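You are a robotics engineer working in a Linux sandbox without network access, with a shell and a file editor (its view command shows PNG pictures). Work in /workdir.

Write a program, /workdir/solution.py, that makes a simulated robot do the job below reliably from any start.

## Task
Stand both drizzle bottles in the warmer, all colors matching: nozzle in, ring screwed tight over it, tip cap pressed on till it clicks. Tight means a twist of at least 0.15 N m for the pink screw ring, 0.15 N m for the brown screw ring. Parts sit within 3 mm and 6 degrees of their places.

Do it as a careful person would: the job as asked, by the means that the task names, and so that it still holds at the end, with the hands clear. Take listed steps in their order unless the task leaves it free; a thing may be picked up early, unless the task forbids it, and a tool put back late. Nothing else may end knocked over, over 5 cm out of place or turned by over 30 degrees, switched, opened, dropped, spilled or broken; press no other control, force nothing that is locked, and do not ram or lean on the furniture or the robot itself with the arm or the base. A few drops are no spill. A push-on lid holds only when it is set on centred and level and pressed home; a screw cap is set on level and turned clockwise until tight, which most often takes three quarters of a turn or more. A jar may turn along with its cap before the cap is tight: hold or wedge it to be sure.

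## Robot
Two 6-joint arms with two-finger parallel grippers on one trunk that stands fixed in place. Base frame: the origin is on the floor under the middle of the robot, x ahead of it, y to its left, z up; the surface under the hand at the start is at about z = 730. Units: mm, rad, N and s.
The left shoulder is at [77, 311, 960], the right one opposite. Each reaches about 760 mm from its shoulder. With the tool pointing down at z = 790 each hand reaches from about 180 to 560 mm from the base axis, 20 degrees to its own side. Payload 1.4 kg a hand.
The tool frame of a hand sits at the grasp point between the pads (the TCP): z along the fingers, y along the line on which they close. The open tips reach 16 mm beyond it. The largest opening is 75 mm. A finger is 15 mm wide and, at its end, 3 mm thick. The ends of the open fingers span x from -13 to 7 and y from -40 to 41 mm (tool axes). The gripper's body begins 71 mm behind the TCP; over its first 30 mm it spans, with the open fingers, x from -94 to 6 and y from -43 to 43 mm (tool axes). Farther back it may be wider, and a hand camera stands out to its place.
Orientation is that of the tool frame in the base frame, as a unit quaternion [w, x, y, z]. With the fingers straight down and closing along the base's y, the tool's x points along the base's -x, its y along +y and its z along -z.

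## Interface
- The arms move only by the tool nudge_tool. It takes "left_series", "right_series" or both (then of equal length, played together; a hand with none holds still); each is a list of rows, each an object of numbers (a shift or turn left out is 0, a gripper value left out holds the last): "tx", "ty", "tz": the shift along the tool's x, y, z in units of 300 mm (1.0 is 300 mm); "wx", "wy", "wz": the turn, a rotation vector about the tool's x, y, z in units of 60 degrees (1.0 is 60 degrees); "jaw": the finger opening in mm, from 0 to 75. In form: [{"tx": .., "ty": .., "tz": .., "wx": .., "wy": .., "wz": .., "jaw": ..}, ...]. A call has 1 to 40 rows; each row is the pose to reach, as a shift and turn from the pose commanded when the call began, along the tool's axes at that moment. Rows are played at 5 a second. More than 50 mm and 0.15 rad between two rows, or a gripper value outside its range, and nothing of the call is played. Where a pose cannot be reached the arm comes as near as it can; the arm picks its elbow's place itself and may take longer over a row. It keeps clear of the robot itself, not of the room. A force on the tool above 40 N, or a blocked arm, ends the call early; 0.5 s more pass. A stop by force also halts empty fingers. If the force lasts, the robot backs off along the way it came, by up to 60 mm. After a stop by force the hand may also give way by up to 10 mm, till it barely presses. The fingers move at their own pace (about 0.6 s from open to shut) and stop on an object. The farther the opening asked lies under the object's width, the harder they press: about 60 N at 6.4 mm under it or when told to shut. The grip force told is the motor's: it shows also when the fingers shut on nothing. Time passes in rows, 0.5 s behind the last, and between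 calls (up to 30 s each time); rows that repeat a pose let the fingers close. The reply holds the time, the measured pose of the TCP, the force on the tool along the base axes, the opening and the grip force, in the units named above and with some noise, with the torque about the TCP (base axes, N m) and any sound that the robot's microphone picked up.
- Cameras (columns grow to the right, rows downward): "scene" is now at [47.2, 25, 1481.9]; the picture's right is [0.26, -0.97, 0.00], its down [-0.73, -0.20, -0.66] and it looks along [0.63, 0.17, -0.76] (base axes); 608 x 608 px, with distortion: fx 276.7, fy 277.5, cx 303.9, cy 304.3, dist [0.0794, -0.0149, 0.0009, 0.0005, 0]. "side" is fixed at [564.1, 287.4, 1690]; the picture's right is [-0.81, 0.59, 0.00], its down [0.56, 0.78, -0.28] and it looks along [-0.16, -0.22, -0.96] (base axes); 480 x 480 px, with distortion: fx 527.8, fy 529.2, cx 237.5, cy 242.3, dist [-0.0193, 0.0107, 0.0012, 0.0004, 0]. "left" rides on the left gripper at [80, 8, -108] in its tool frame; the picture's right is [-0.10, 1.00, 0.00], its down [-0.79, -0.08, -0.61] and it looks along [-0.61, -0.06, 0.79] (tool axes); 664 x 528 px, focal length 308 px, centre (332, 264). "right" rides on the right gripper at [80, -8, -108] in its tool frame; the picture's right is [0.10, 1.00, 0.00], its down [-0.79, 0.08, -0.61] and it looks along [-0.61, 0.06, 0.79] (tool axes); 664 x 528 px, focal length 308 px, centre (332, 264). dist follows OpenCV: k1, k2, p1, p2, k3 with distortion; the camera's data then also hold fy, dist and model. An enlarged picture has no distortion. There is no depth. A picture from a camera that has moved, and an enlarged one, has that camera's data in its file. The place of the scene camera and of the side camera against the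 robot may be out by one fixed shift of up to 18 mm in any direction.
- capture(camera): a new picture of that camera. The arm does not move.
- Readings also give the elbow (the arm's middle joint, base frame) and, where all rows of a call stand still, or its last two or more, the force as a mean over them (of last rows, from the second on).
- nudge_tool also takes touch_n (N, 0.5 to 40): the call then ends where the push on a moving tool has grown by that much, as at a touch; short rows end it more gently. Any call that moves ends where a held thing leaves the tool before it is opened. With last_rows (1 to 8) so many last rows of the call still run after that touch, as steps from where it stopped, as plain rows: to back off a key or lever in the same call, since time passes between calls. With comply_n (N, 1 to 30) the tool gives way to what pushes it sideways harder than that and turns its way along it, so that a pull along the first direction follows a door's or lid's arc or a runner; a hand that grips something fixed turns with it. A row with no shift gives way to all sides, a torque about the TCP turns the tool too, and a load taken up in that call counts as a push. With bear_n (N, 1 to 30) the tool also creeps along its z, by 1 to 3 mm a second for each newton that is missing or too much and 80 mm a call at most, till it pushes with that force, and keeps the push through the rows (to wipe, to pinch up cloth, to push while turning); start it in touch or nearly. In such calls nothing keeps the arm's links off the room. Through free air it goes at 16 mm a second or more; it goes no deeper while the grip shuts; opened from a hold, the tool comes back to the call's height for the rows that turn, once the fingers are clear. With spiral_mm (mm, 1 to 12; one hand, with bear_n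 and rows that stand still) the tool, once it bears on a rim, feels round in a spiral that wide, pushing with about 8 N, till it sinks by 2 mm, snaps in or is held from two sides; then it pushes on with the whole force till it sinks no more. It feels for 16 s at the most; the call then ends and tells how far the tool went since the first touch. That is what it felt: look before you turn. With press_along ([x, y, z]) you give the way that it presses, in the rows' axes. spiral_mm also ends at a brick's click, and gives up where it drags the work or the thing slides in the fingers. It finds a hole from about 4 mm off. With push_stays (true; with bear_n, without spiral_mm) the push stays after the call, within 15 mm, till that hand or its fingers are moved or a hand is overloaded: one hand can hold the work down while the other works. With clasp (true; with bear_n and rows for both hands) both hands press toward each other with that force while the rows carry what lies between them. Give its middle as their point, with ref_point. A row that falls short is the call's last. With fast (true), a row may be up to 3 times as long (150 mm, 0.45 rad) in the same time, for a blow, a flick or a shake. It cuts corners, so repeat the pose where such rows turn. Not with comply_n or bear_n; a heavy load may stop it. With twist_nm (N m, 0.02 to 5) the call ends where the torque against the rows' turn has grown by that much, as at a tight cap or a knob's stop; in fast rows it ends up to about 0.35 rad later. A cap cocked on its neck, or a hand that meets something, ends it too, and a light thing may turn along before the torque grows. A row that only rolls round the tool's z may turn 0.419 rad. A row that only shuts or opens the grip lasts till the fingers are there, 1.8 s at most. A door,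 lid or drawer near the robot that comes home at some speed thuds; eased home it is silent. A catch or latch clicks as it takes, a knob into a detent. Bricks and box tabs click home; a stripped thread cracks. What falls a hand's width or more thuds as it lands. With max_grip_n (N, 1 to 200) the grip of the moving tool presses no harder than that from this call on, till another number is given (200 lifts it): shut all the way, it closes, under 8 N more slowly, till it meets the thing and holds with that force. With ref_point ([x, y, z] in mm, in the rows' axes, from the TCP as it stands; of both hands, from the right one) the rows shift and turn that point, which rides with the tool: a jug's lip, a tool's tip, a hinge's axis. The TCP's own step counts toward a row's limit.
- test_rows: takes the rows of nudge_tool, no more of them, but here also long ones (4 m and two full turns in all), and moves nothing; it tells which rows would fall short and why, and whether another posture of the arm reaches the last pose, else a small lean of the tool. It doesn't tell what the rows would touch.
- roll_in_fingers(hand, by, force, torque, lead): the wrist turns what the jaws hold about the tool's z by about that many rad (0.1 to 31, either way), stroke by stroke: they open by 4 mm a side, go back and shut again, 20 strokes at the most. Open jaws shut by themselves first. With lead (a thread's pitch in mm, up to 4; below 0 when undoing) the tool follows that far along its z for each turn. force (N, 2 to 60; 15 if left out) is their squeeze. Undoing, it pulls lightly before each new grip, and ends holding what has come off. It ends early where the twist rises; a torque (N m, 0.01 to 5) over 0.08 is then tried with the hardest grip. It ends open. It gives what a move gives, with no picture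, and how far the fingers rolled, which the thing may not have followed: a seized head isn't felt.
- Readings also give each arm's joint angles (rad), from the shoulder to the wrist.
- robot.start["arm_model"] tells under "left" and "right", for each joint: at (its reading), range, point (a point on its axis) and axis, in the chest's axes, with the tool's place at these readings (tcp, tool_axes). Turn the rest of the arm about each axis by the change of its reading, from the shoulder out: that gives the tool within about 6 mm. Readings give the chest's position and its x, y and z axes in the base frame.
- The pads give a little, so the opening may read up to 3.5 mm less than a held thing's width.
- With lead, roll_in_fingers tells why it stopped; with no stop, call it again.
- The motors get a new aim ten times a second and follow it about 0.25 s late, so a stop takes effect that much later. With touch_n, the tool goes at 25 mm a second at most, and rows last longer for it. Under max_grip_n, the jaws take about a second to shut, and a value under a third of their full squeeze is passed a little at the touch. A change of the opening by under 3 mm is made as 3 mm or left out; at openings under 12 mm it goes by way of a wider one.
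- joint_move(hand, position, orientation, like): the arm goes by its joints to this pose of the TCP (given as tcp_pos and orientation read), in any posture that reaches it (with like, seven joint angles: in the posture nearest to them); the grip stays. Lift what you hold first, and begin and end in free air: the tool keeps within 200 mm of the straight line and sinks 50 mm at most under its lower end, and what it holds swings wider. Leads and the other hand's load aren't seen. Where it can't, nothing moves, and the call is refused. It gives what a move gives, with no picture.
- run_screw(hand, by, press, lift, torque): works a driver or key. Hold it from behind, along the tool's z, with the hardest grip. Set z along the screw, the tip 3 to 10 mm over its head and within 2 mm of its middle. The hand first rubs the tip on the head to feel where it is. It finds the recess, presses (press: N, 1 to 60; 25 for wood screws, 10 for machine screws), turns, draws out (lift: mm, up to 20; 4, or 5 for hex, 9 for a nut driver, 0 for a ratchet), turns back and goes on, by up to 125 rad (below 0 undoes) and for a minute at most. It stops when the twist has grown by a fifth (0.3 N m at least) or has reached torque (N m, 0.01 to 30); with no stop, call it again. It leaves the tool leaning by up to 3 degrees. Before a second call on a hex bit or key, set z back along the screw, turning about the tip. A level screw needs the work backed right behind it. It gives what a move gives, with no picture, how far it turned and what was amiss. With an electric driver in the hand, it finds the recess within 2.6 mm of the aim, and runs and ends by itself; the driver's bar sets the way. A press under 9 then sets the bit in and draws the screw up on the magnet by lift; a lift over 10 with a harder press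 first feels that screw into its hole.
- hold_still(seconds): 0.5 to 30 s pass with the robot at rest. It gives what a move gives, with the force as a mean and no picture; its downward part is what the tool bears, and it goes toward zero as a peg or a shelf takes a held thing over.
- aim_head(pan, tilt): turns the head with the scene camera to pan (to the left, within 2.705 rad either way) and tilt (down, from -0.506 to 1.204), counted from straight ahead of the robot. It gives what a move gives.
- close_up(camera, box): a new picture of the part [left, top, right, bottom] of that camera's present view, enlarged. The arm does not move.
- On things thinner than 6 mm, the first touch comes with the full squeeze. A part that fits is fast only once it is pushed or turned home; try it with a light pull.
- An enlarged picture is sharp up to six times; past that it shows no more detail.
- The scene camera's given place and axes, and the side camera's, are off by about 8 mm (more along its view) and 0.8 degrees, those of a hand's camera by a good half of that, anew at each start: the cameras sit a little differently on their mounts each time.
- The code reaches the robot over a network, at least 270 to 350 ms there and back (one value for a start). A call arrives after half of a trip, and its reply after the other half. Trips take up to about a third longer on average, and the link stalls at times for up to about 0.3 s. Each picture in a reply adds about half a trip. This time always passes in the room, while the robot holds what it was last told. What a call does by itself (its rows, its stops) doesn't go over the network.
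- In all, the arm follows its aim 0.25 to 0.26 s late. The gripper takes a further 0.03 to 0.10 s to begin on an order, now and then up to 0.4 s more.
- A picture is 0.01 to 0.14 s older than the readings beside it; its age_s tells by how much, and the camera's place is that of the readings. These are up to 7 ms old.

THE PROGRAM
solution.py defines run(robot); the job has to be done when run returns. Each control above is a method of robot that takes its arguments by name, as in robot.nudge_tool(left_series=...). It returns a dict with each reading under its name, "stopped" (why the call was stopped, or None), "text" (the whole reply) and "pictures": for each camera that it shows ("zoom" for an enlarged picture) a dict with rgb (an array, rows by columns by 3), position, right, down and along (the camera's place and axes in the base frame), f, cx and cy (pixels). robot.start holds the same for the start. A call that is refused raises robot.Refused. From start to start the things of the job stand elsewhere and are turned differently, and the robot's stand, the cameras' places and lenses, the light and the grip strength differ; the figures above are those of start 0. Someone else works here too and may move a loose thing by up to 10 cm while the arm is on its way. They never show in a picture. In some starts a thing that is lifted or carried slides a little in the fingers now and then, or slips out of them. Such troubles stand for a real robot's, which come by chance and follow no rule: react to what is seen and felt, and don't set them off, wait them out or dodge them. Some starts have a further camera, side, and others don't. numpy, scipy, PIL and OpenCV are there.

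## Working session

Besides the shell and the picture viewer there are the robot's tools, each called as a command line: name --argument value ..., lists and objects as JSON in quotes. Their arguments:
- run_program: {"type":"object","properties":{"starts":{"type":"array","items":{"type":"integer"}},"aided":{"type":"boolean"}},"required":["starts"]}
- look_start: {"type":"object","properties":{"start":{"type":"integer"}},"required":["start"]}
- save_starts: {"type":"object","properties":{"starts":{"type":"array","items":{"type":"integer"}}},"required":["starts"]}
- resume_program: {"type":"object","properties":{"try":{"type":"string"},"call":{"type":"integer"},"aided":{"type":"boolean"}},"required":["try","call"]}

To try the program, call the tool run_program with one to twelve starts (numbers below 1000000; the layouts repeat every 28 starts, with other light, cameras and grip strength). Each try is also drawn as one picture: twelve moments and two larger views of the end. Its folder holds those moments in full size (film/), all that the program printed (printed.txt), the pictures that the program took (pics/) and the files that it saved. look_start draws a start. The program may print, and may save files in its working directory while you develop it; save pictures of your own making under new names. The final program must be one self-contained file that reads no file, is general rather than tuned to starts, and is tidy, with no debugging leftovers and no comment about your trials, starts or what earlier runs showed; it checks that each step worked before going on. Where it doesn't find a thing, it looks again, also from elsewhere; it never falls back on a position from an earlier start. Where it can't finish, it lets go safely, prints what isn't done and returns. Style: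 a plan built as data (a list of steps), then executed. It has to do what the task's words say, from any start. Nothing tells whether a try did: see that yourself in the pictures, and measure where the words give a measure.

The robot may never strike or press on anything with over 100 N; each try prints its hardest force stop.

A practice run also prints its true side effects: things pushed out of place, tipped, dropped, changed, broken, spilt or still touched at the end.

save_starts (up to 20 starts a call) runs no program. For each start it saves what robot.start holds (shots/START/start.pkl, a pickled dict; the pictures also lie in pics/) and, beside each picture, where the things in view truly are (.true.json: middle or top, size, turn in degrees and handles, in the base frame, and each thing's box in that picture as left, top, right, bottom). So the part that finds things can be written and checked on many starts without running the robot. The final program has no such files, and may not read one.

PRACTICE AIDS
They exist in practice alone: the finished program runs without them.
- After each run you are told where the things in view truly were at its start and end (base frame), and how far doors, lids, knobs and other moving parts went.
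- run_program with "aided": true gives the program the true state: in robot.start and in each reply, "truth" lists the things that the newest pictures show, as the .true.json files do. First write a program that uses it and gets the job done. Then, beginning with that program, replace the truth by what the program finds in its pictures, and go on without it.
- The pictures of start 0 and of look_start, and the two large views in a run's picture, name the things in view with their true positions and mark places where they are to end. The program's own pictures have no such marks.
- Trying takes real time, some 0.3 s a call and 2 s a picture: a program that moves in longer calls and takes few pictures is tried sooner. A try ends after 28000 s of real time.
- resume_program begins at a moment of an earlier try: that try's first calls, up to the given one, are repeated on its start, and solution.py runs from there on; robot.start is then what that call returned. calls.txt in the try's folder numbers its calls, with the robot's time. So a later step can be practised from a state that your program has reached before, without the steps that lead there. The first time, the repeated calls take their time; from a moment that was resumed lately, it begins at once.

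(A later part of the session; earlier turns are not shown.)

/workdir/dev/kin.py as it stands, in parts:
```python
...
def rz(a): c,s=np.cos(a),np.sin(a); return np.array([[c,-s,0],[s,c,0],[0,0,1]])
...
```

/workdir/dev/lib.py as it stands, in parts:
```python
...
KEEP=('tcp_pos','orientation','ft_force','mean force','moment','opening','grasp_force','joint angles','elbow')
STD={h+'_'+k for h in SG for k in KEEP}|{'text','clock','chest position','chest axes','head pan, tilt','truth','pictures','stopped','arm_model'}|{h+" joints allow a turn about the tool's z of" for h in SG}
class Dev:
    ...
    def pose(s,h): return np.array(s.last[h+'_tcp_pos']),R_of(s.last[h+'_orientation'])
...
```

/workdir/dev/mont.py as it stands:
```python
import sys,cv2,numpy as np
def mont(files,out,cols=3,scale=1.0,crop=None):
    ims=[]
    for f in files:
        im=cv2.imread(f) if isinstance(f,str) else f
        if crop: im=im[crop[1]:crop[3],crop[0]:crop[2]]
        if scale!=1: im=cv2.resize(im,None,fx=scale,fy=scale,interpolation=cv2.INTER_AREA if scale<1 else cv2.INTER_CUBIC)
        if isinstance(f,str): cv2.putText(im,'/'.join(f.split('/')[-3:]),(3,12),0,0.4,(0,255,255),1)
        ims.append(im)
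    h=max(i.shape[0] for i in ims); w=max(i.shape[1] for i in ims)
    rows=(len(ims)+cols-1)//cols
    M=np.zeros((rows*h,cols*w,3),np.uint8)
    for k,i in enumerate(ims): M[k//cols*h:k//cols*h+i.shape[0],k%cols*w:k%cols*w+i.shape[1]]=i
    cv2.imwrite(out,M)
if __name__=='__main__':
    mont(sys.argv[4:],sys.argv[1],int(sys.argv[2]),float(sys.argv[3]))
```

View /workdir/dev/m1.png

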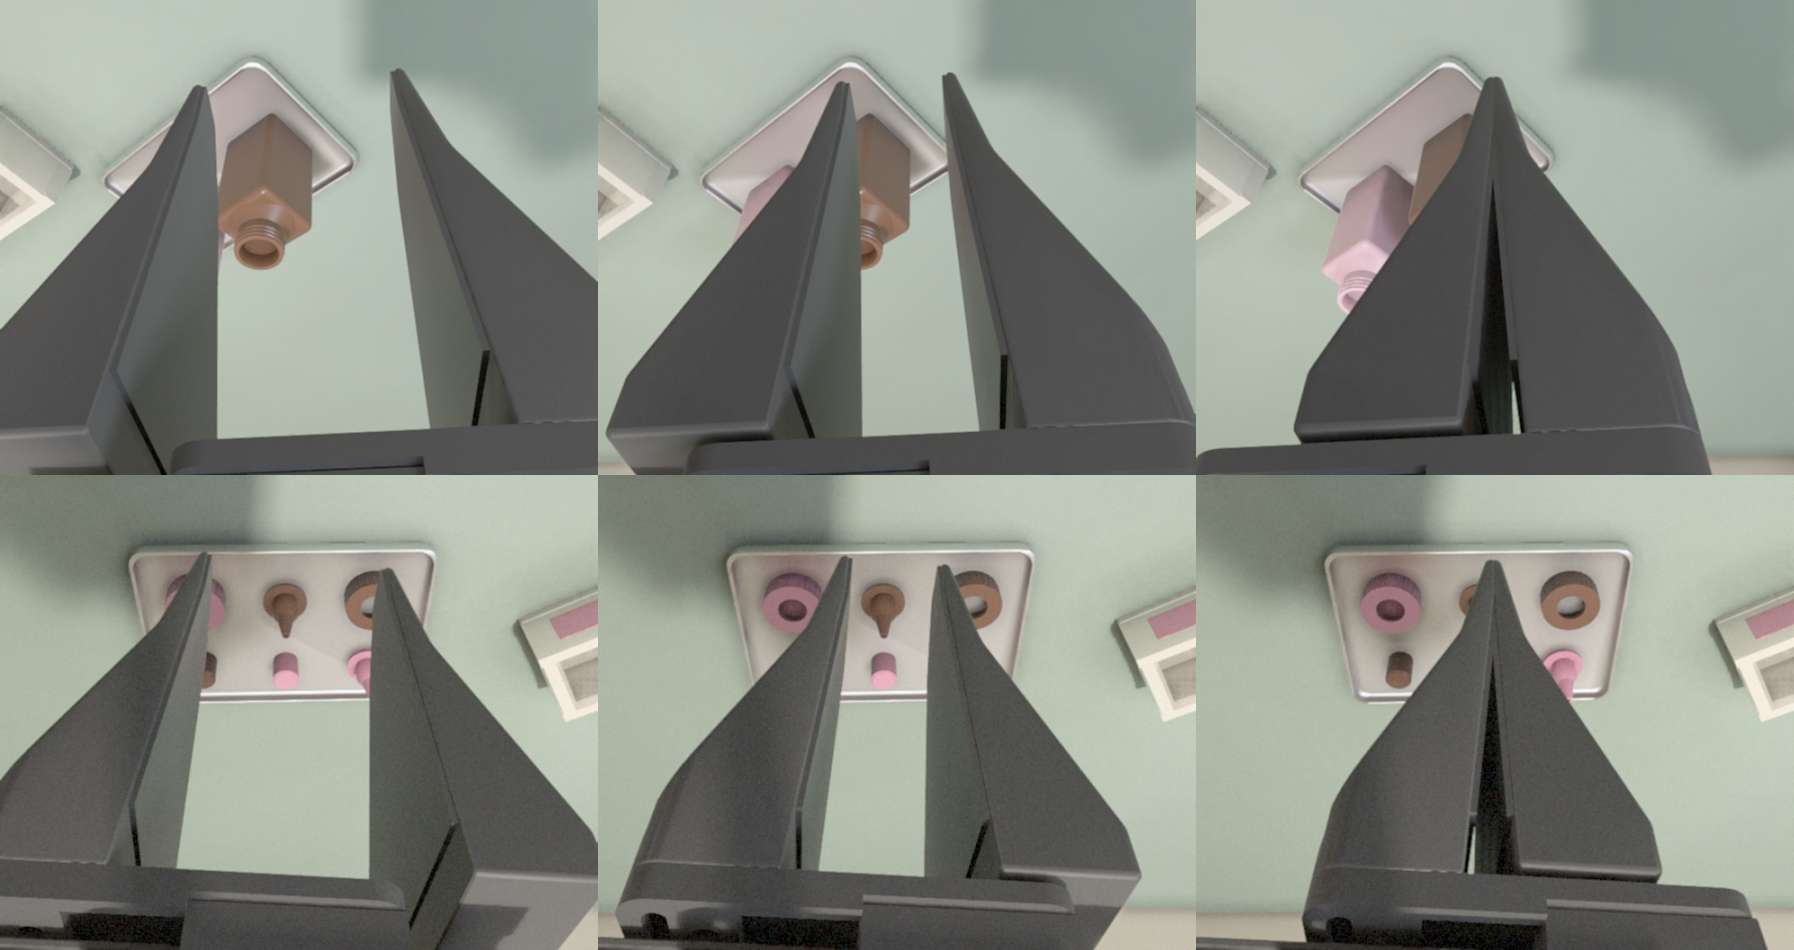

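View /workdir/dev/m2.png

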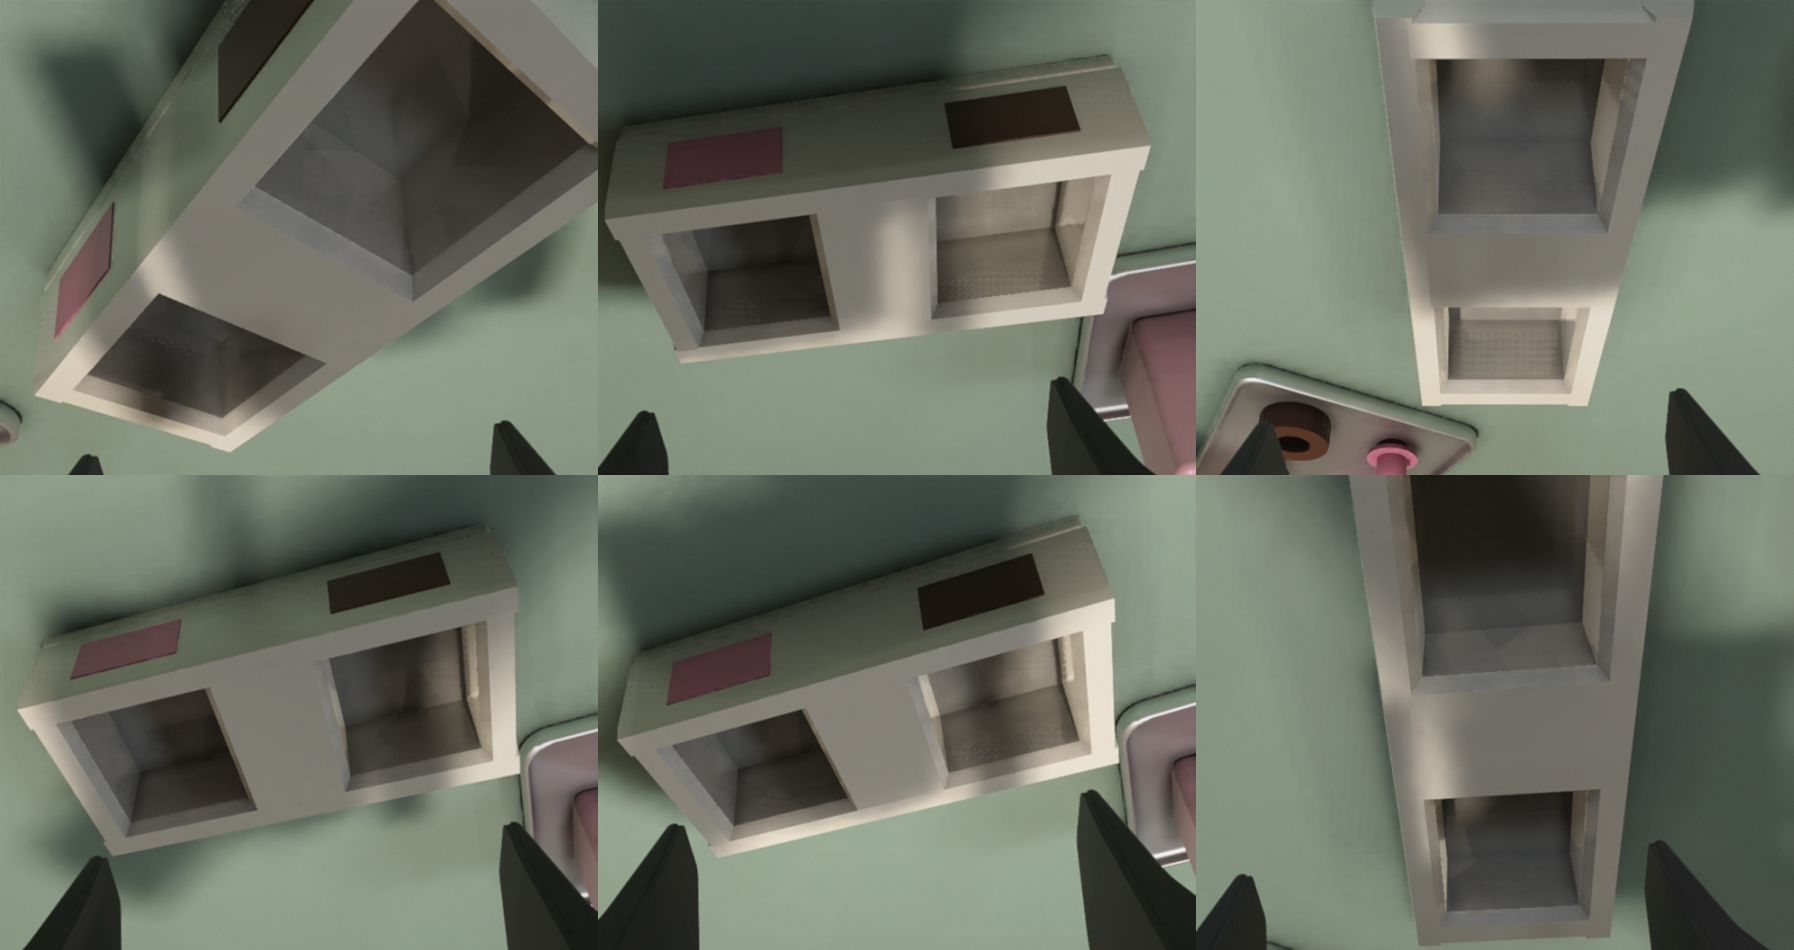

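```bash
cd /workdir; cat > dev/vis.py <<'E'
import numpy as np, cv2
from scipy.ndimage import gaussian_filter1d
from kin import *
def unit(v): return v/np.linalg.norm(v,axis=-1,keepdims=True)
def expr(w): return Rot.from_rotvec(w).as_matrix()
def logr(R): return Rot.from_matrix(R).as_rotvec()
def T(R=np.eye(3),p=(0,0,0)):
    M=np.eye(4);M[:3,:3]=R;M[:3,3]=p;return M
inv=np.linalg.inv
def app(M,P): return np.asarray(P,float)@M[:3,:3].T+M[:3,3]
class View:
    def __init__(s,pic,pose=None):
        s.rgb=pic['rgb'];s.img=cv2.GaussianBlur(s.rgb.astype(np.float32),(0,0),.8)
        s.f,s.cx,s.cy=pic['f'],pic['cx'],pic['cy']
        if pose is None:
            A=np.array([pic['right'],pic['down'],pic['along']]).T;U,_,V=np.linalg.svd(A);pose=T(U@V,pic['position'])
        s.pose=pose;s.mask=None
    def cam(s,P): return (np.asarray(P,float)-s.pose[:3,3])@s.pose[:3,:3]
    def px(s,P):
        c=s.cam(P);return c[...,:2]/c[...,2:]*s.f+[s.cx-.5,s.cy-.5]
    def ray(s,uv):
        uv=np.asarray(uv,float);return unit(np.concatenate([(uv-[s.cx-.5,s.cy-.5])/s.f,np.ones(uv.shape[:-1]+(1,))],-1)@s.pose[:3,:3].T)
def seg(a,b,step):
    a,b=np.array(a,float),np.array(b,float);n=max(2,int(round(np.linalg.norm(b-a)/step)))
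    t=(np.arange(n)+.5)/n
    return np.c_[a+t[:,None]*(b-a),np.tile(unit(b-a),(n,1))]
def poly(P,step): return np.vstack([seg(a,b,step) for a,b in zip(P[:-1],P[1:])])
def rect(cx,cy,hx,hy,z,step): return poly([(cx-hx,cy-hy,z),(cx+hx,cy-hy,z),(cx+hx,cy+hy,z),(cx-hx,cy+hy,z),(cx-hx,cy-hy,z)],step)
MIX=np.array([[1/3,1/3,1/3],[1.2,-1.2,0],[.4,.4,-.8]],np.float32)
def profiles(v,E,w):
    """E: Nx6 world points+tangents -> uv, normal, strength[N,2w+1], ok"""
    uv=v.px(E[:,:3]);t=unit(v.px(E[:,:3]+.05*E[:,3:])-uv+1e-9);n=t[:,::-1]*[1,-1]
    H,W=v.img.shape[:2]
    ok=(uv[:,0]>4)&(uv[:,0]<W-5)&(uv[:,1]>4)&(uv[:,1]<H-5)&(v.cam(E[:,:3])[:,2]>10)
    uv=np.where(ok[:,None],uv,0)
    if v.mask is not None: ok&=v.mask[uv[:,1].astype(int),uv[:,0].astype(int)]==0
    s=np.arange(-w-1,w+2);p=0
    for k in(-2,0,2):
        q=(uv[:,None]+s[None,:,None]*n[:,None]+k*t[:,None]).astype(np.float32)
        p=p+cv2.remap(v.img,q[...,0],q[...,1],cv2.INTER_LINEAR,borderMode=cv2.BORDER_REPLICATE)/3
    g=np.linalg.norm((p[:,2:]-p[:,:-2])@MIX.T,axis=2)/(gaussian_filter1d(p.mean(2),4,axis=1,mode='nearest')[:,1:-1]+25)
    return uv,n,g,ok
def peaks(g,sig):
    w=g.shape[1]//2;s=np.arange(-w+1,w)
    m=g[:,1:-1];top=(m>=g[:,:-2])&(m>=g[:,2:])
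    sc=top*np.sqrt(m)*np.exp(-.5*(s/sig)**2);k=sc.argmax(1);i=np.arange(len(g))
    a,b,c=g[i,k],g[i,k+1],g[i,k+2]
    return s[k]+np.clip(.5*(a-c)/np.minimum(a-2*b+c,-1e-9),-.5,.5),np.where(sc[i,k]>0,b,0)
def jac(v,P,n,c):
    q=v.cam(P);R=v.pose[:3,:3]
    d=np.c_[n/q[:,2:],-(n*q[:,:2]).sum(1)/q[:,2]**2]*v.f@R.T
    return np.c_[d,np.cross(P-c,d)]
def shift(M,d,c):
    R=expr(d[3:]);return T(R,c+d[:3]-R@c)@M
def world(M,E): return np.c_[app(M,E[:,:3]),E[:,3:]@M[:3,:3].T]
def search(v,edges,M,sd,centre,n=4000,rounds=4):
    rng=np.random.default_rng(0);sd=np.array(sd,float)
    for it in range(rounds):
        c=app(M,centre);E=world(M,edges(app(inv(M),v.pose[:3,3])))
        k=v.f/v.cam(c)[2];J=jac(v,E[:,:3],profiles(v,E,1)[1],c);spread=np.sqrt(np.mean((J**2)@sd**2))
        w=int(min(3*spread+4,200));uv,nn,g,ok=profiles(v,E,w)
        if ok.sum()<10:return M
        g=np.maximum(g-gaussian_filter1d(g,6,axis=1),0);g=g/(g+.03)
        g=gaussian_filter1d(g,max(spread/8,.8),axis=1)[ok];J=J[ok]
        D=rng.normal(size=(n,6))*sd;D[0]=0
        for r in range(4):
            S=np.clip(np.rint(D@J.T).astype(int)+w,0,2*w);sc=g[np.arange(len(g)),S].mean(1)*np.exp(-.01*((D/np.maximum(sd,1e-9))**2).sum(1))
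            best=D[np.argsort(-sc)[:30]]
            D=np.repeat(best,60,0)+rng.normal(size=(1800,6))*sd*.3*.6**r;D[:30]=best
        M=shift(M,best[0],c);sd=sd*.4
        if spread<4:break
    return M
def refine(v,edges,M,sd,centre,sigs=(3,2,1.5,1.5,1.2),M0=None):
    M0=M if M0 is None else M0;sd=np.maximum(np.array(sd,float),1e-6)
    for sig in sigs:
        c=app(M,centre);E=world(M,edges(app(inv(M),v.pose[:3,3])))
        uv,n,g,ok=profiles(v,E,int(3*sig)+2);r,st=peaks(g,sig);J=jac(v,E[:,:3],n,c)
        e=np.r_[app(M0,centre)-c,logr(M0[:3,:3]@M[:3,:3].T)];d=np.zeros(6);w0=ok*st**2/(st**2+.04**2)
        for i in range(6):
            w=w0/(1+((r-J@d)/(.5*sig))**2)**2
            A=(J*w[:,None]).T@J+np.diag(1/sd**2);d=np.linalg.solve(A,J.T@(w*r)+e/sd**2)
        M=shift(M,d,c)
    res=r-J@d;good=ok&(abs(res)<1.2)&(st>.025)
    return M,dict(q=good.sum()/max(ok.sum(),1),n=ok.sum(),rms=np.sqrt((w*res**2).sum()/max(w.sum(),1e-9)),A=A,uv=uv,ok=ok,good=good,res=res,w=w,nrm=n,J=J)
def draw(v,info,sc=1):
    im=cv2.resize(cv2.cvtColor((255*(v.rgb/255.)**.7).astype(np.uint8),cv2.COLOR_RGB2BGR),None,fx=sc,fy=sc,interpolation=cv2.INTER_CUBIC)
    for u,o,g in zip(info['uv'],info['ok'],info['good']):
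        if o: cv2.circle(im,tuple(np.rint((u+.5)*sc-.5).astype(int)),1,(0,255,0) if g else(0,0,255),-1)
    return im
E
cat > dev/wfit.py <<'E'
import sys;sys.path.insert(0,'dev')
from lib import *
from vis import *
from mont import mont
def warmer(par):
    hx,hy,pc,px,py=par
    E=[seg((-80,s*hy,45),(80,s*hy,45),4) for s in(1,-1)]+[seg((s*hx,-26,45),(s*hx,26,45),4) for s in(1,-1)]+[rect(s*pc,0,px,py,45,4) for s in(1,-1)]
    return np.vstack(E)
par=np.array([81,36.5,43,28,28.])
if __name__=='__main__':
  out={}
  for run in('006_start0','006_start3','006_start14'):
    L=pickle.load(open(f'runs/{run}/log.pkl','rb'));ims=[]
    t=[t for e in L for t in e.get('truth',[]) if t['name']=='bottle warmer'][0]
    M0=T(rz(np.radians(t['yaw'])),t['centre'][:2]+[730]);E=warmer(par);out[run]=[]
    for e in L:
        if e['tag'] not in('view','viewz'):continue
        v=View(list(e['pictures'].values())[0]);v.mask=cv2.dilate((v.img.max(2)<45).astype(np.uint8),np.ones((7,7)))*0
        if e['tag']=='view':
            M=search(v,lambda c:E,M0,[7,7,7,.04,.04,.04],[0,0,45])
        M,info=refine(v,lambda c:E,M,[50,50,50,1,1,1],[0,0,45])
        ims.append(draw(v,info));out[run].append((e['tag'],v,M,M0,e['read'],info['q']))
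        print(run,e['tag'],'q %.2f rms %.2f'%(info['q'],info['rms']),M[:3,3]-M0[:3,3],np.degrees(logr(M[:3,:3]@M0[:3,:3].T))) if len(ims)<8 else 0
    mont(ims[:12],f'dev/w_{run}.png',4,.7)
  pickle.dump(out,open('dev/wfit.pkl','wb'))
E
time python3 dev/wfit.py
```

```text
006_start0 view q 0.80 rms 0.20 [-5.19 -2.6   9.7 ] [-0.72 -1.28 -0.95]
006_start0 viewz q 0.74 rms 0.18 [-5.63 -2.4  10.  ] [-0.68 -1.08 -0.82]
006_start0 view q 0.83 rms 0.21 [ 2.43 -7.66  7.88] [ 0.27 -2.   -1.  ]
006_start0 view q 0.77 rms 0.23 [-1.12  2.99 10.29] [-0.87 -1.83 -1.06]
006_start0 view q 0.82 rms 0.23 [3.1  0.74 9.14] [-0.54 -1.54 -1.48]
006_start0 view q 0.73 rms 0.25 [ 2.79 -0.29 -5.2 ] [-1.05  1.06 -0.09]
006_start0 viewz q 0.46 rms 0.21 [ 3.45 -0.6  -5.15] [-1.46  0.59 -0.62]
006_start3 view q 0.69 rms 0.25 [ 6.9  -3.66  6.76] [ 0.12 -3.29 -1.11]
006_start3 viewz q 0.54 rms 0.25 [ 6.94 -3.71  6.64] [-0.08 -3.3  -1.12]
006_start3 view q 0.77 rms 0.22 [ 6.84 -3.82 -1.3 ] [ 0.41 -0.54 -0.73]
006_start3 view q 0.72 rms 0.26 [ 9.55 -5.38  3.11] [-0.18 -1.87 -2.11]
006_start3 view q 0.56 rms 0.26 [ 7.58  5.27 11.75] [-0.91  1.29 -2.35]
006_start3 view q 0.80 rms 0.21 [ 9.18 -2.21 -2.85] [ 2.13 -1.89 -0.97]
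006_start3 viewz q 0.74 rms 0.22 [10.11 -1.67 -3.32] [ 2.4 -2.4 -1.2]
006_start14 view q 0.74 rms 0.27 [ 3.43 -3.61 -2.94] [ 0.12 -1.42  1.55]
006_start14 viewz q 0.56 rms 0.21 [ 3.18 -3.8  -3.11] [-0.07 -1.24  1.38]
006_start14 view q 0.87 rms 0.27 [-3.67  0.29 -3.14] [-0.06  2.47  1.06]
006_start14 view q 0.81 rms 0.25 [ 1.65 -4.24 -4.04] [-1.89  1.52 -0.28]
006_start14 view q 0.76 rms 0.25 [-1.45  1.97  3.4 ] [ 3.16  1.45 -0.17]
006_start14 view q 0.85 rms 0.23 [-1.37 -0.62 -1.25] [-1.24 -0.86 -0.04]
006_start14 viewz q 0.70 rms 0.18 [-3.87 -2.57  0.93] [-2.69  0.26  0.6 ]
real	0m9.360s
user	0m13.799s
sys	0m2.177s
```

View /workdir/dev/w_006_start3.png

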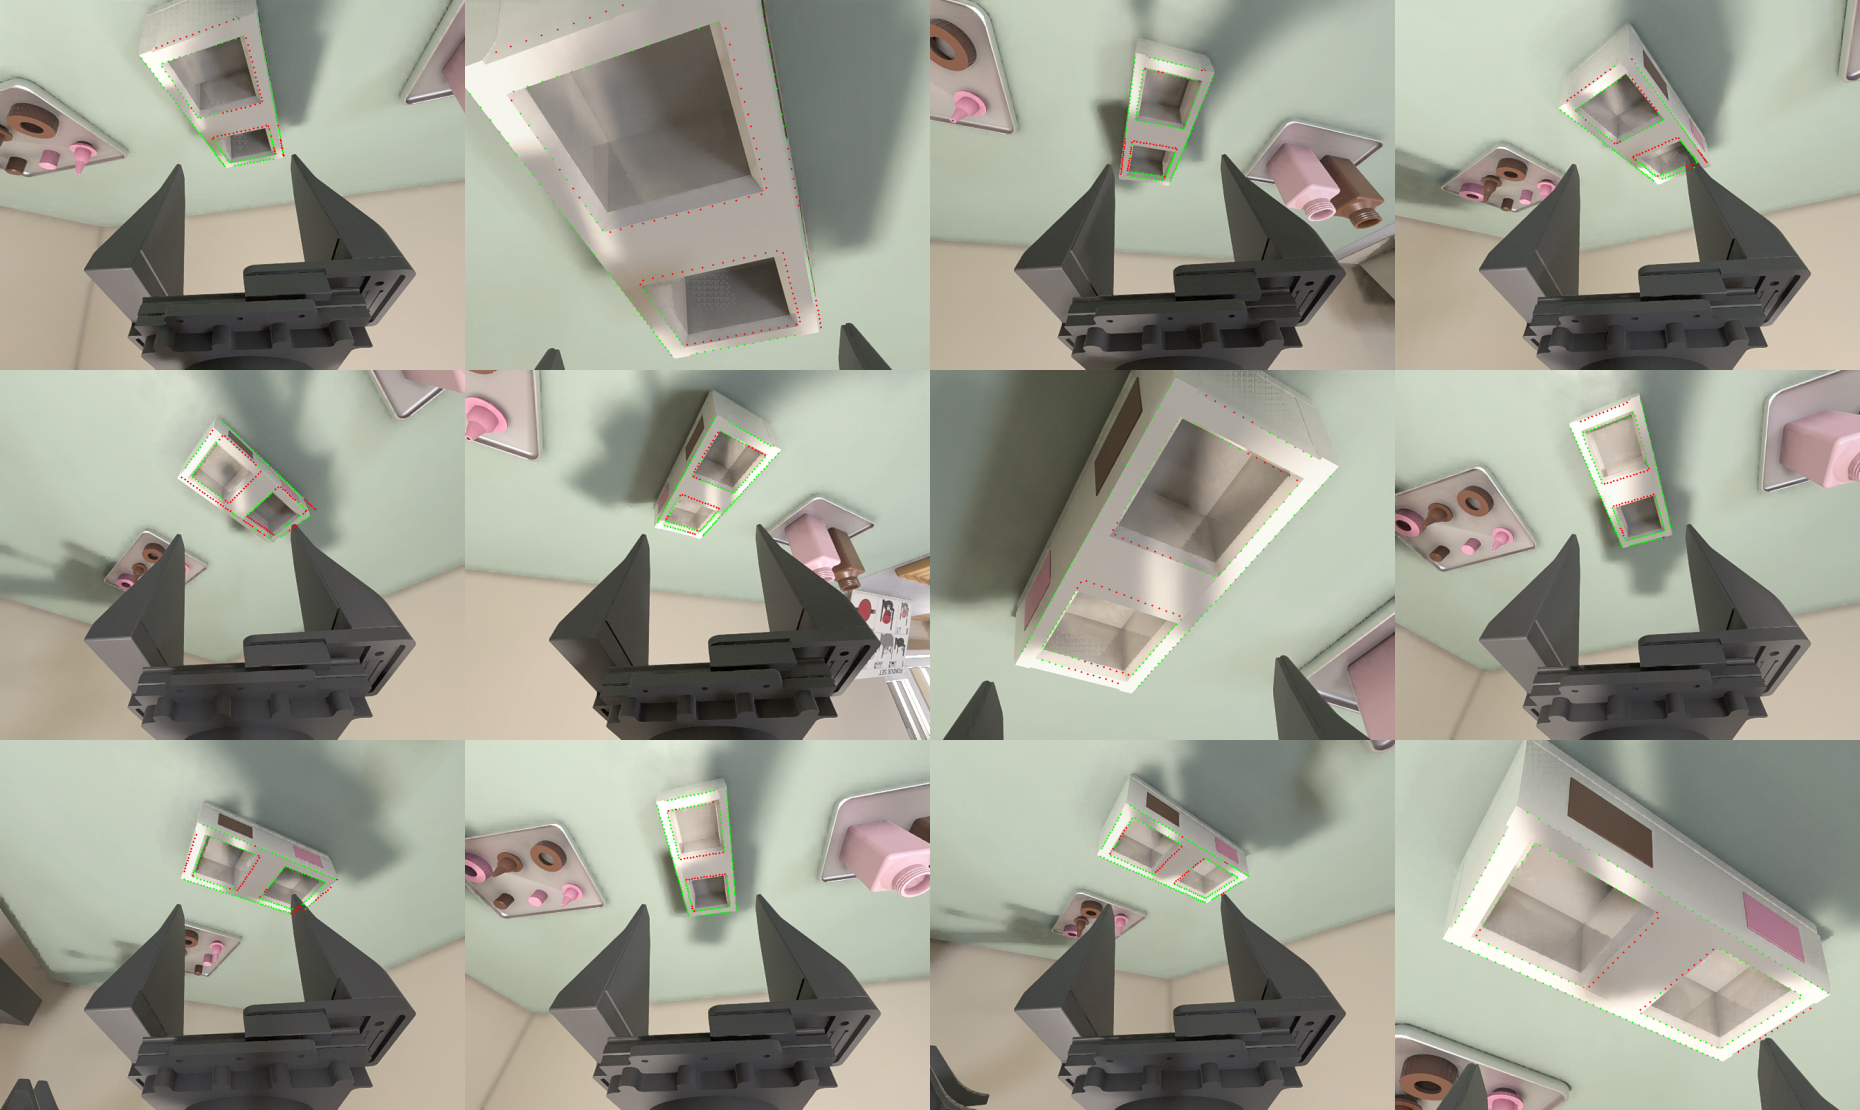

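```bash
cd /workdir; cat > dev/shape.py <<'E'
import sys;sys.path.insert(0,'dev')
from lib import *
from vis import *
def shapefit(views,model,par,psd,centre,sd=(50,50,50,1,1,1),sigs=(4,3,2,1.5,1.5,1.2,1.2),verbose=True):
    """views: list of [View,M]; model(par,cam)->E (fixed count), optional visibility via model(par,cam,vis=True)"""
    par=np.array(par,float);p0=par.copy();psd=np.array(psd,float)
    for sig in sigs:
        H=np.diag(1/psd**2);b=(p0-par)/psd**2;qs=[]
        for vm in views:
            v,M=vm[:2]
            M,I=refine(v,lambda c:model(par,c)[0][model(par,c)[1]],M,sd,centre,sigs=(sig,sig));vm[1]=M;qs.append(I['q'])
            c=app(inv(M),v.pose[:3,3]);E,vis=model(par,c);E=world(M,E[vis])
            uv,n,g,ok=profiles(v,E,int(3*sig)+2);r,st=peaks(g,sig);J=jac(v,E[:,:3],n,app(M,centre))
            K=np.stack([((v.px(app(M,model(par+.01*e,c)[0][vis][:,:3]))-uv)*n).sum(1)/.01 for e in np.eye(len(par))],1)
            w=ok*st**2/(st**2+.04**2)/(1+(r/(.7*sig))**2)**2
            A=(J*w[:,None]).T@J+np.diag(1/np.array(sd,float)**2);B=(J*w[:,None]).T@K
            H+=(K*w[:,None]).T@K-B.T@np.linalg.solve(A,B);b+=K.T@(w*r)-B.T@np.linalg.solve(A,J.T@(w*r))
        par=par+np.linalg.solve(H,b)
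        if verbose: print(sig,par,'q %.2f'%np.mean(qs))
    print('sd',np.sqrt(np.diag(inv(H)))*.3)
    return par
if __name__=='__main__':
    from wfit import warmer
    out=pickle.load(open('dev/wfit.pkl','rb'))
    V=[[o[1],o[2]] for r in out.values() for o in r if o[5]>.5]
    def m(par,c):
        hx,hy,pc,px,py=par
        def ln(a,b,n):
            a,b=np.array(a,float),np.array(b,float);t=(np.arange(n)+.5)/n;return np.c_[a+t[:,None]*(b-a),np.tile(unit(b-a),(n,1))]
        E=[ln((-80,s*hy,45),(80,s*hy,45),40) for s in(1,-1)]+[ln((s*hx,-26,45),(s*hx,26,45),12) for s in(1,-1)]
        for s in(1,-1):
            for t in(1,-1):E+=[ln((s*pc+t*px,-25,45),(s*pc+t*px,25,45),12),ln((s*pc-25,t*py,45),(s*pc+25,t*py,45),12)]
        E=np.vstack(E);return E,np.ones(len(E),bool)
    shapefit(V,m,[81,36.5,45,27.5,27.5],[3,.001,3,3,3],[0,0,45])
E
time python3 dev/shape.py
```

```text
4 [81.07 36.5  44.92 27.58 27.64] q 0.83
3 [81.15 36.5  44.94 27.63 27.75] q 0.86
2 [81.27 36.5  45.01 27.68 27.84] q 0.86
1.5 [81.41 36.5  45.1  27.73 27.9 ] q 0.85
1.5 [81.49 36.5  45.15 27.76 27.92] q 0.85
1.2 [81.55 36.5  45.19 27.79 27.95] q 0.85
1.2 [81.59 36.5  45.21 27.8  27.96] q 0.85
sd [0.02 0.   0.01 0.01 0.  ]
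real	0m4.667s
user	0m4.309s
sys	0m0.529s
```

```bash
cd /workdir; cat > dev/t.py <<'E'
import sys;sys.path.insert(0,'dev')
from shape import *
from mont import mont
out=pickle.load(open('dev/wfit.pkl','rb'))
def ln(a,b,n):
    a,b=np.array(a,float),np.array(b,float);t=(np.arange(n)+.5)/n;return np.c_[a+t[:,None]*(b-a),np.tile(unit(b-a),(n,1))]
def m(par,c):
    hx,hy,pc,px,py,hy2,dy=par
    E=[ln((-80,hy,45),(80,hy,45),40),ln((-80,-hy2,45),(80,-hy2,45),40)]+[ln((s*hx,-26,45),(s*hx,26,45),12) for s in(1,-1)]
    for s in(1,-1):
        for t in(1,-1):E+=[ln((s*pc+t*px,-25,45+dy),(s*pc+t*px,25,45+dy),12),ln((s*pc-25,t*py,45+dy),(s*pc+25,t*py,45+dy),12)]
    E=np.vstack(E);return E,np.ones(len(E),bool)
for tag in('view','viewz'):
  for run,r in out.items():
    V=[[o[1],o[2]] for o in r if o[5]>.45 and o[0]==tag]
    p=shapefit(V,m,[81.2,36.4,45,27.7,27.8,36.4,0],[3,3,.001,3,3,3,3],[0,0,45],sigs=(5,4,3,2,2,2,1.5,1.5,1.5),verbose=False);print(tag,run,p)
v,M=V[1];M,I=refine(v,lambda c:m(p,c)[0],M,[50]*3+[1]*3,[0,0,45]);a=draw(v,I,1.4)
v,M=V[3];M,I=refine(v,lambda c:m(p,c)[0],M,[50]*3+[1]*3,[0,0,45]);mont([a,draw(v,I,1.4)],'dev/m1.png',2)
E
time python3 dev/t.py | grep -v sd
```

```text
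view 006_start0 [81.72 36.89 45.   27.5  27.88 36.63  0.1 ]
view 006_start3 [81.25 36.66 45.   27.59 27.69 36.47  0.43]
view 006_start14 [81.19 36.32 45.   27.67 27.73 36.31  0.18]
viewz 006_start0 [81.06 36.25 45.   27.73 27.72 36.06  0.02]
viewz 006_start3 [81.25 37.88 45.   27.81 28.48 37.23  0.36]
viewz 006_start14 [81.02 36.11 45.   27.75 27.77 36.01  0.02]
real	0m7.084s
user	0m6.723s
sys	0m0.550s
```

View /workdir/dev/m1.png

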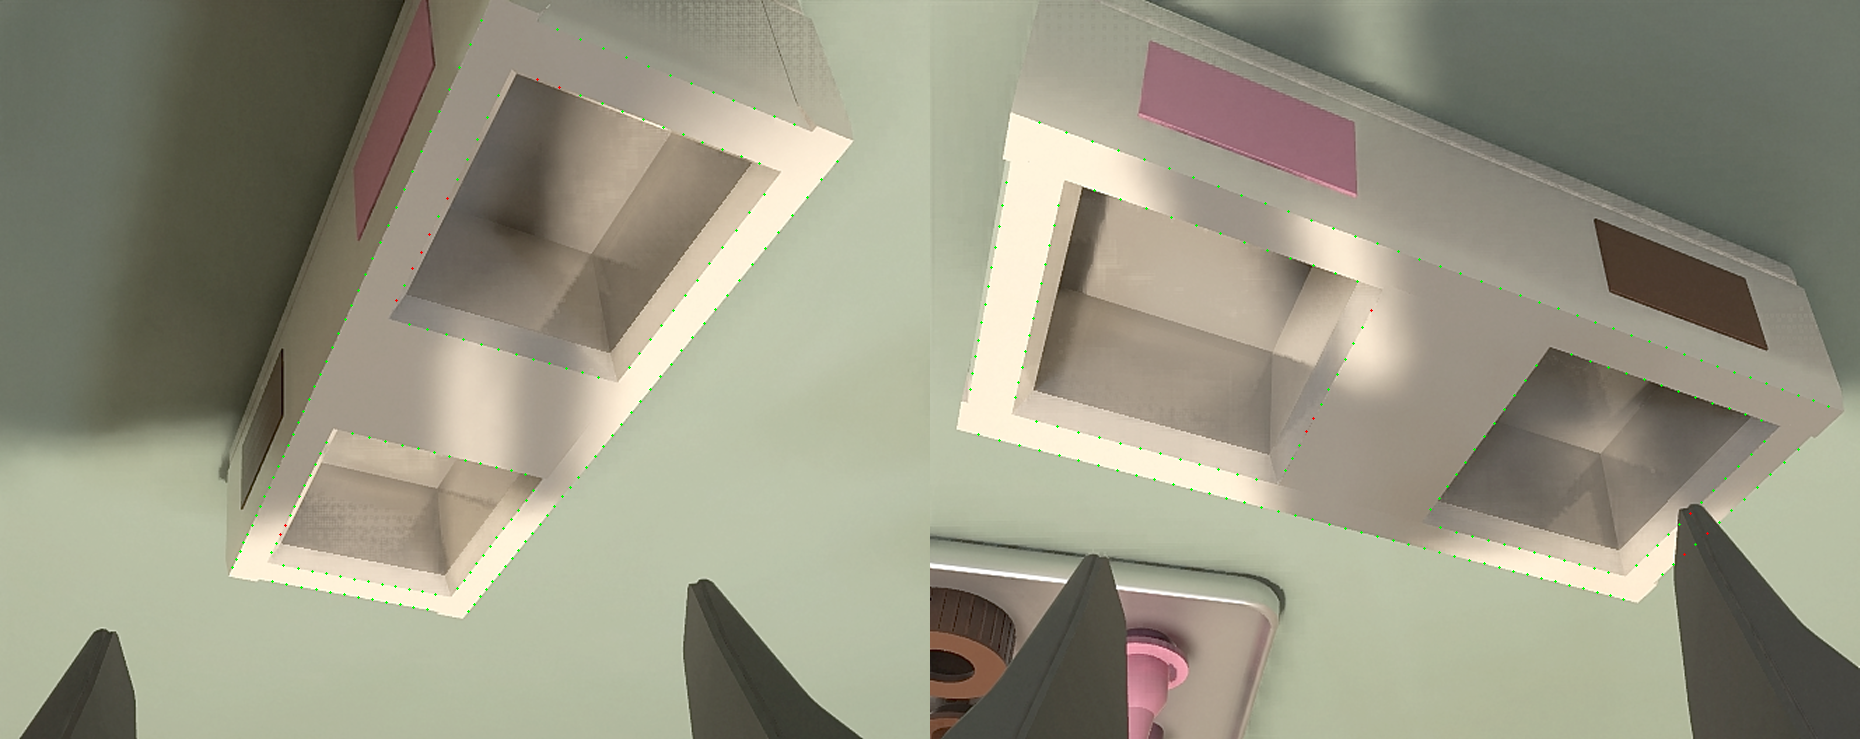

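```bash
cd /workdir; cat > dev/t.py <<'E'
import sys;sys.path.insert(0,'dev')
from shape import *
import vis
out=pickle.load(open('dev/wfit.pkl','rb'))
def ln(a,b,n):
    a,b=np.array(a,float),np.array(b,float);t=(np.arange(n)+.5)/n;return np.c_[a+t[:,None]*(b-a),np.tile(unit(b-a),(n,1))]
def m(par,c):
    hx,hy,pc,px,py,hy2,dy=par
    E=[ln((-80,hy,45),(80,hy,45),40),ln((-80,-hy2,45),(80,-hy2,45),40)]+[ln((s*hx,-26,45),(s*hx,26,45),12) for s in(1,-1)]
    for s in(1,-1):
        for t in(1,-1):E+=[ln((s*pc+t*px,-25,45+dy),(s*pc+t*px,25,45+dy),12),ln((s*pc-25,t*py,45+dy),(s*pc+25,t*py,45+dy),12)]
    E=np.vstack(E);return E,np.ones(len(E),bool)
p0=np.array([81,36,45,27.75,27.75,36,0])
for run,r in out.items():
    for i,o in enumerate(r):
        E=m(p0,0)[0];v=o[1]
        M=search(v,lambda c:E,o[2],[2,2,4,.02,.02,.01],[0,0,45]);M,I=refine(v,lambda c:E,M,[50]*3+[1]*3,[0,0,45]);r[i]=(o[0],v,M,o[3],o[4],I['q'],I['A'])
pickle.dump(out,open('dev/wfit2.pkl','wb'))
for gam in(1,2.2):
  for run,r in out.items():
    V=[[o[1],o[2]] for o in r if o[5]>.6 and o[0]=='view']
    for v,_ in V: v.img=cv2.GaussianBlur((255*(v.rgb/255.)**gam).astype(np.float32),(0,0),.8)
    p=shapefit(V,m,p0,[3,3,.001,3,3,3,3],[0,0,45],sigs=(2,2,2,1.5,1.5,1.5),verbose=False);print(gam,run,len(V),p)
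E
time python3 dev/t.py | grep -v sd
cat > dev/t2.py <<'E'
import sys;sys.path.insert(0,'dev')
from shape import *
from scipy.optimize import least_squares
out=pickle.load(open('dev/wfit2.pkl','rb'))
for run,r in out.items():
    O=[o for o in r if o[0]=='view' and o[5]>.7]
    Q=np.array([q6(o[4]['left_joint angles']) for o in O])
    C=[o[3]@inv(o[2])@o[1].pose for o in O]
    rel=np.array([inv(T(*fk('left',q)))@o[1].pose for q,o in zip(Q,O)])
    X0=rel.mean(0);U,_,V=np.linalg.svd(X0[:3,:3]);X0[:3,:3]=U@V
    print(run,len(O),'reported cam sd',rel[:,:3,3].std(0),X0[:3,3])
    def res(x,full=False):
        X=T(expr(x[3:6])@X0[:3,:3],X0[:3,3]+x[:3]);W=x[12:15];o=[]
        for q,c,oo in zip(Q,C,O):
            c=shift(c,np.r_[W[0],W[1],0,0,0,W[2]],oo[3][:3,3])
            p,R=fk('left',q+x[6:12]);tt=c@inv(X)
            o.append(np.r_[tt[:3,3]-p,np.degrees(logr(tt[:3,:3]@R.T))])
        o=np.array(o)
        return o if full else np.r_[(o*[1,1,1,3,3,3]).ravel(),x/np.array([8]*3+[.012]*3+[JS]*6+[.3,.3,.005])]
    for JS in(1e-5,.05):
        s=least_squares(res,np.zeros(15));print(' cam',s.x[:3],np.degrees(s.x[3:6]),'joints',s.x[6:12]*1e3,'rms',res(s.x,True).std(0))
    if run=='006_start0':
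        for q,e,re in zip(Q,res(s.x,True),rel):print(q,e,re[:3,3]-X0[:3,3])
E
python3 dev/t2.py
```

```text
1 006_start0 24 [81.21 36.36 45.   27.48 27.5  36.1  -0.01]
1 006_start3 23 [81.19 36.38 45.   27.58 27.66 36.33  0.18]
1 006_start14 24 [81.18 36.22 45.   27.68 27.7  36.24  0.13]
2.2 006_start0 24 [81.18 36.32 45.   27.58 27.58 36.04 -0.03]
2.2 006_start3 23 [81.17 36.32 45.   27.59 27.66 36.28  0.13]
2.2 006_start14 24 [81.18 36.21 45.   27.66 27.69 36.22  0.1 ]
real	0m11.579s
user	0m12.924s
sys	0m1.907s
Traceback (most recent call last):
  File "/workdir/dev/t2.py", line 9, in <module>
    rel=np.array([inv(T(*fk('left',q)))@o[1].pose for q,o in zip(Q,O)])
                      ~^^^^^^^^^^^^^^^
  File "/workdir/dev/vis.py", line 8, in T
    M=np.eye(4);M[:3,:3]=R;M[:3,3]=p;return M
                           ~^^^^^^
ValueError: could not broadcast input array from shape (3,3) into shape (3,)
```

```bash
cd /workdir; sed -i "s/T(\*fk('left',q))/T(*fk('left',q)[::-1])/" dev/t2.py; python3 dev/t2.py
```

```text
006_start0 22 reported cam sd [0.42 0.43 0.22] [  80.68    8.24 -106.66]
 cam [-10.22   1.85   4.32] [ 0.81  2.58 -0.73] joints [-0.  0.  0.  0. -0.  0.] rms [5.31 3.88 6.7  1.68 2.53 0.29]
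 cam [-11.21  -5.4   -0.9 ] [-1.1   0.9  -0.31] joints [-33.89  20.7    0.46  10.89 -48.85 -13.05] rms [3.9  3.59 6.76 1.28 2.32 0.31]
[0.32 0.33 2.04 0.19 1.61 0.05] [ 2.31 -0.59 -4.23  0.2  -0.95  0.33] [ 0.72 -0.26 -0.21]
[0.36 0.46 1.58 0.89 1.71 0.62] [-1.66 -0.06 -3.37  0.71 -2.06 -0.04] [-0.37  0.33  0.37]
[ 0.28  0.34  1.95  0.41  1.43 -0.29] [ 0.66 -1.5  -3.8   0.07  0.28  0.02] [ 0.86 -0.16 -0.22]
[ 0.28  0.5   1.39  1.1   1.48 -0.53] [-0.6   2.23 -3.48 -0.28 -0.11  0.28] [ 0.17 -0.44  0.14]
[0.3  0.75 1.02 1.28 1.58 0.04] [ 0.07 -1.33  0.    0.31  0.05  0.06] [-0.28  0.32  0.21]
[ 0.21  0.46  1.62  0.88  1.33 -0.89] [ 0.36 -2.67 -2.68  0.61  0.38 -0.14] [-0.28 -0.21 -0.38]
[0.32 0.53 1.35 1.09 1.59 0.18] [-1.68  0.41 -1.38  0.32 -0.82  0.27] [-0.1   0.41 -0.06]
[ 0.14  0.31  1.85  0.64  1.23 -0.72] [-0.02 -3.85 -4.9   0.32  0.63 -0.01] [ 0.82 -0.57 -0.34]
[ 0.28  0.72  1.07  1.3   1.54 -0.57] [-1.49 -0.54 -0.75  0.18 -0.67  0.11] [-0.54 -1.11  0.03]
[ 0.31  0.84  0.95  1.33  1.56 -0.4 ] [-0.31  0.75 -0.35  0.05 -0.52  0.06] [-0.15 -0.55 -0.11]
[ 0.21  0.37  1.72  0.75  1.37 -0.56] [ 2.06 -1.06 -4.71 -0.61  0.87 -0.15] [ 0.5   0.14 -0.04]
[0.38 0.46 1.53 0.96 1.75 0.78] [-0.54  3.84 15.93 -1.1   3.06  0.53] [-0.22  0.12  0.44]
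[0.51 0.27 2.   0.5  1.94 0.74] [-3.33  0.23  5.28 -1.11 -0.55 -0.99] [ 0.23  0.37 -0.11]
[0.32 0.71 1.11 1.28 1.6  0.62] [16.96 14.11 23.61 -5.22  9.22  0.04] [-0.3   0.28  0.23]
[0.33 0.7  1.29 1.07 1.61 0.39] [-1.69 -0.82 -1.33  0.73 -0.92  0.3 ] [-0.23  0.22 -0.07]
[0.34 0.67 1.31 1.07 1.7  0.91] [-2.43 -3.72 -1.29  1.35 -1.84 -0.3 ] [-0.49  0.42  0.05]
[0.3  0.75 1.18 1.14 1.61 0.36] [-2.58 -2.95 -0.87  0.81 -1.41 -0.09] [-0.56  0.07  0.13]
[0.39 0.17 2.1  0.4  1.69 0.23] [ 1.26 -0.16 -4.34  0.13 -0.92  0.26] [ 0.24 -0.13 -0.31]
[ 0.34  0.67  1.33  1.04  1.5  -0.65] [-0.42 -0.41 -1.26  0.5  -0.21 -0.11] [ 0.25 -0.48  0.3 ]
[0.53 0.43 1.61 0.86 1.97 1.02] [-0.25  1.31 -3.14  1.02 -2.09 -0.36] [-0.15  0.87  0.14]
[0.36 0.58 1.6  0.68 1.7  0.39] [-0.9  -2.35 -2.24  0.57 -1.88 -0.4 ] [-0.27  0.25 -0.07]
[0.32 0.36 1.96 0.36 1.6  0.03] [ 0.8  -2.46 -4.09  0.39 -0.86 -0.01] [ 0.16  0.1  -0.14]
006_start3 23 reported cam sd [0.46 0.27 0.25] [  79.8     8.49 -106.57]
 cam [-2.5  -3.82 -1.74] [-0.51  2.17 -1.31] joints [-0.  0.  0.  0.  0.  0.] rms [2.13 1.75 1.8  1.08 0.57 0.22]
 cam [-2.11 -4.31 -1.43] [-0.17  0.39 -0.01] joints [-13.94  15.87 -16.82  39.1   -4.33  19.4 ] rms [0.66 1.47 1.49 0.28 0.33 0.2 ]
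006_start14 24 reported cam sd [0.22 0.4  0.25] [  80.65    7.93 -107.09]
 cam [-0.23 -3.38 -0.18] [-0.72  0.05  0.07] joints [0. 0. 0. 0. 0. 0.] rms [0.78 2.13 1.89 1.07 0.48 0.22]
 cam [-1.42 -1.55  0.33] [0.03 0.38 0.04] joints [  7.67 -13.12  20.71 -12.7   19.62   5.25] rms [0.98 1.89 1.82 0.97 0.34 0.23]
```

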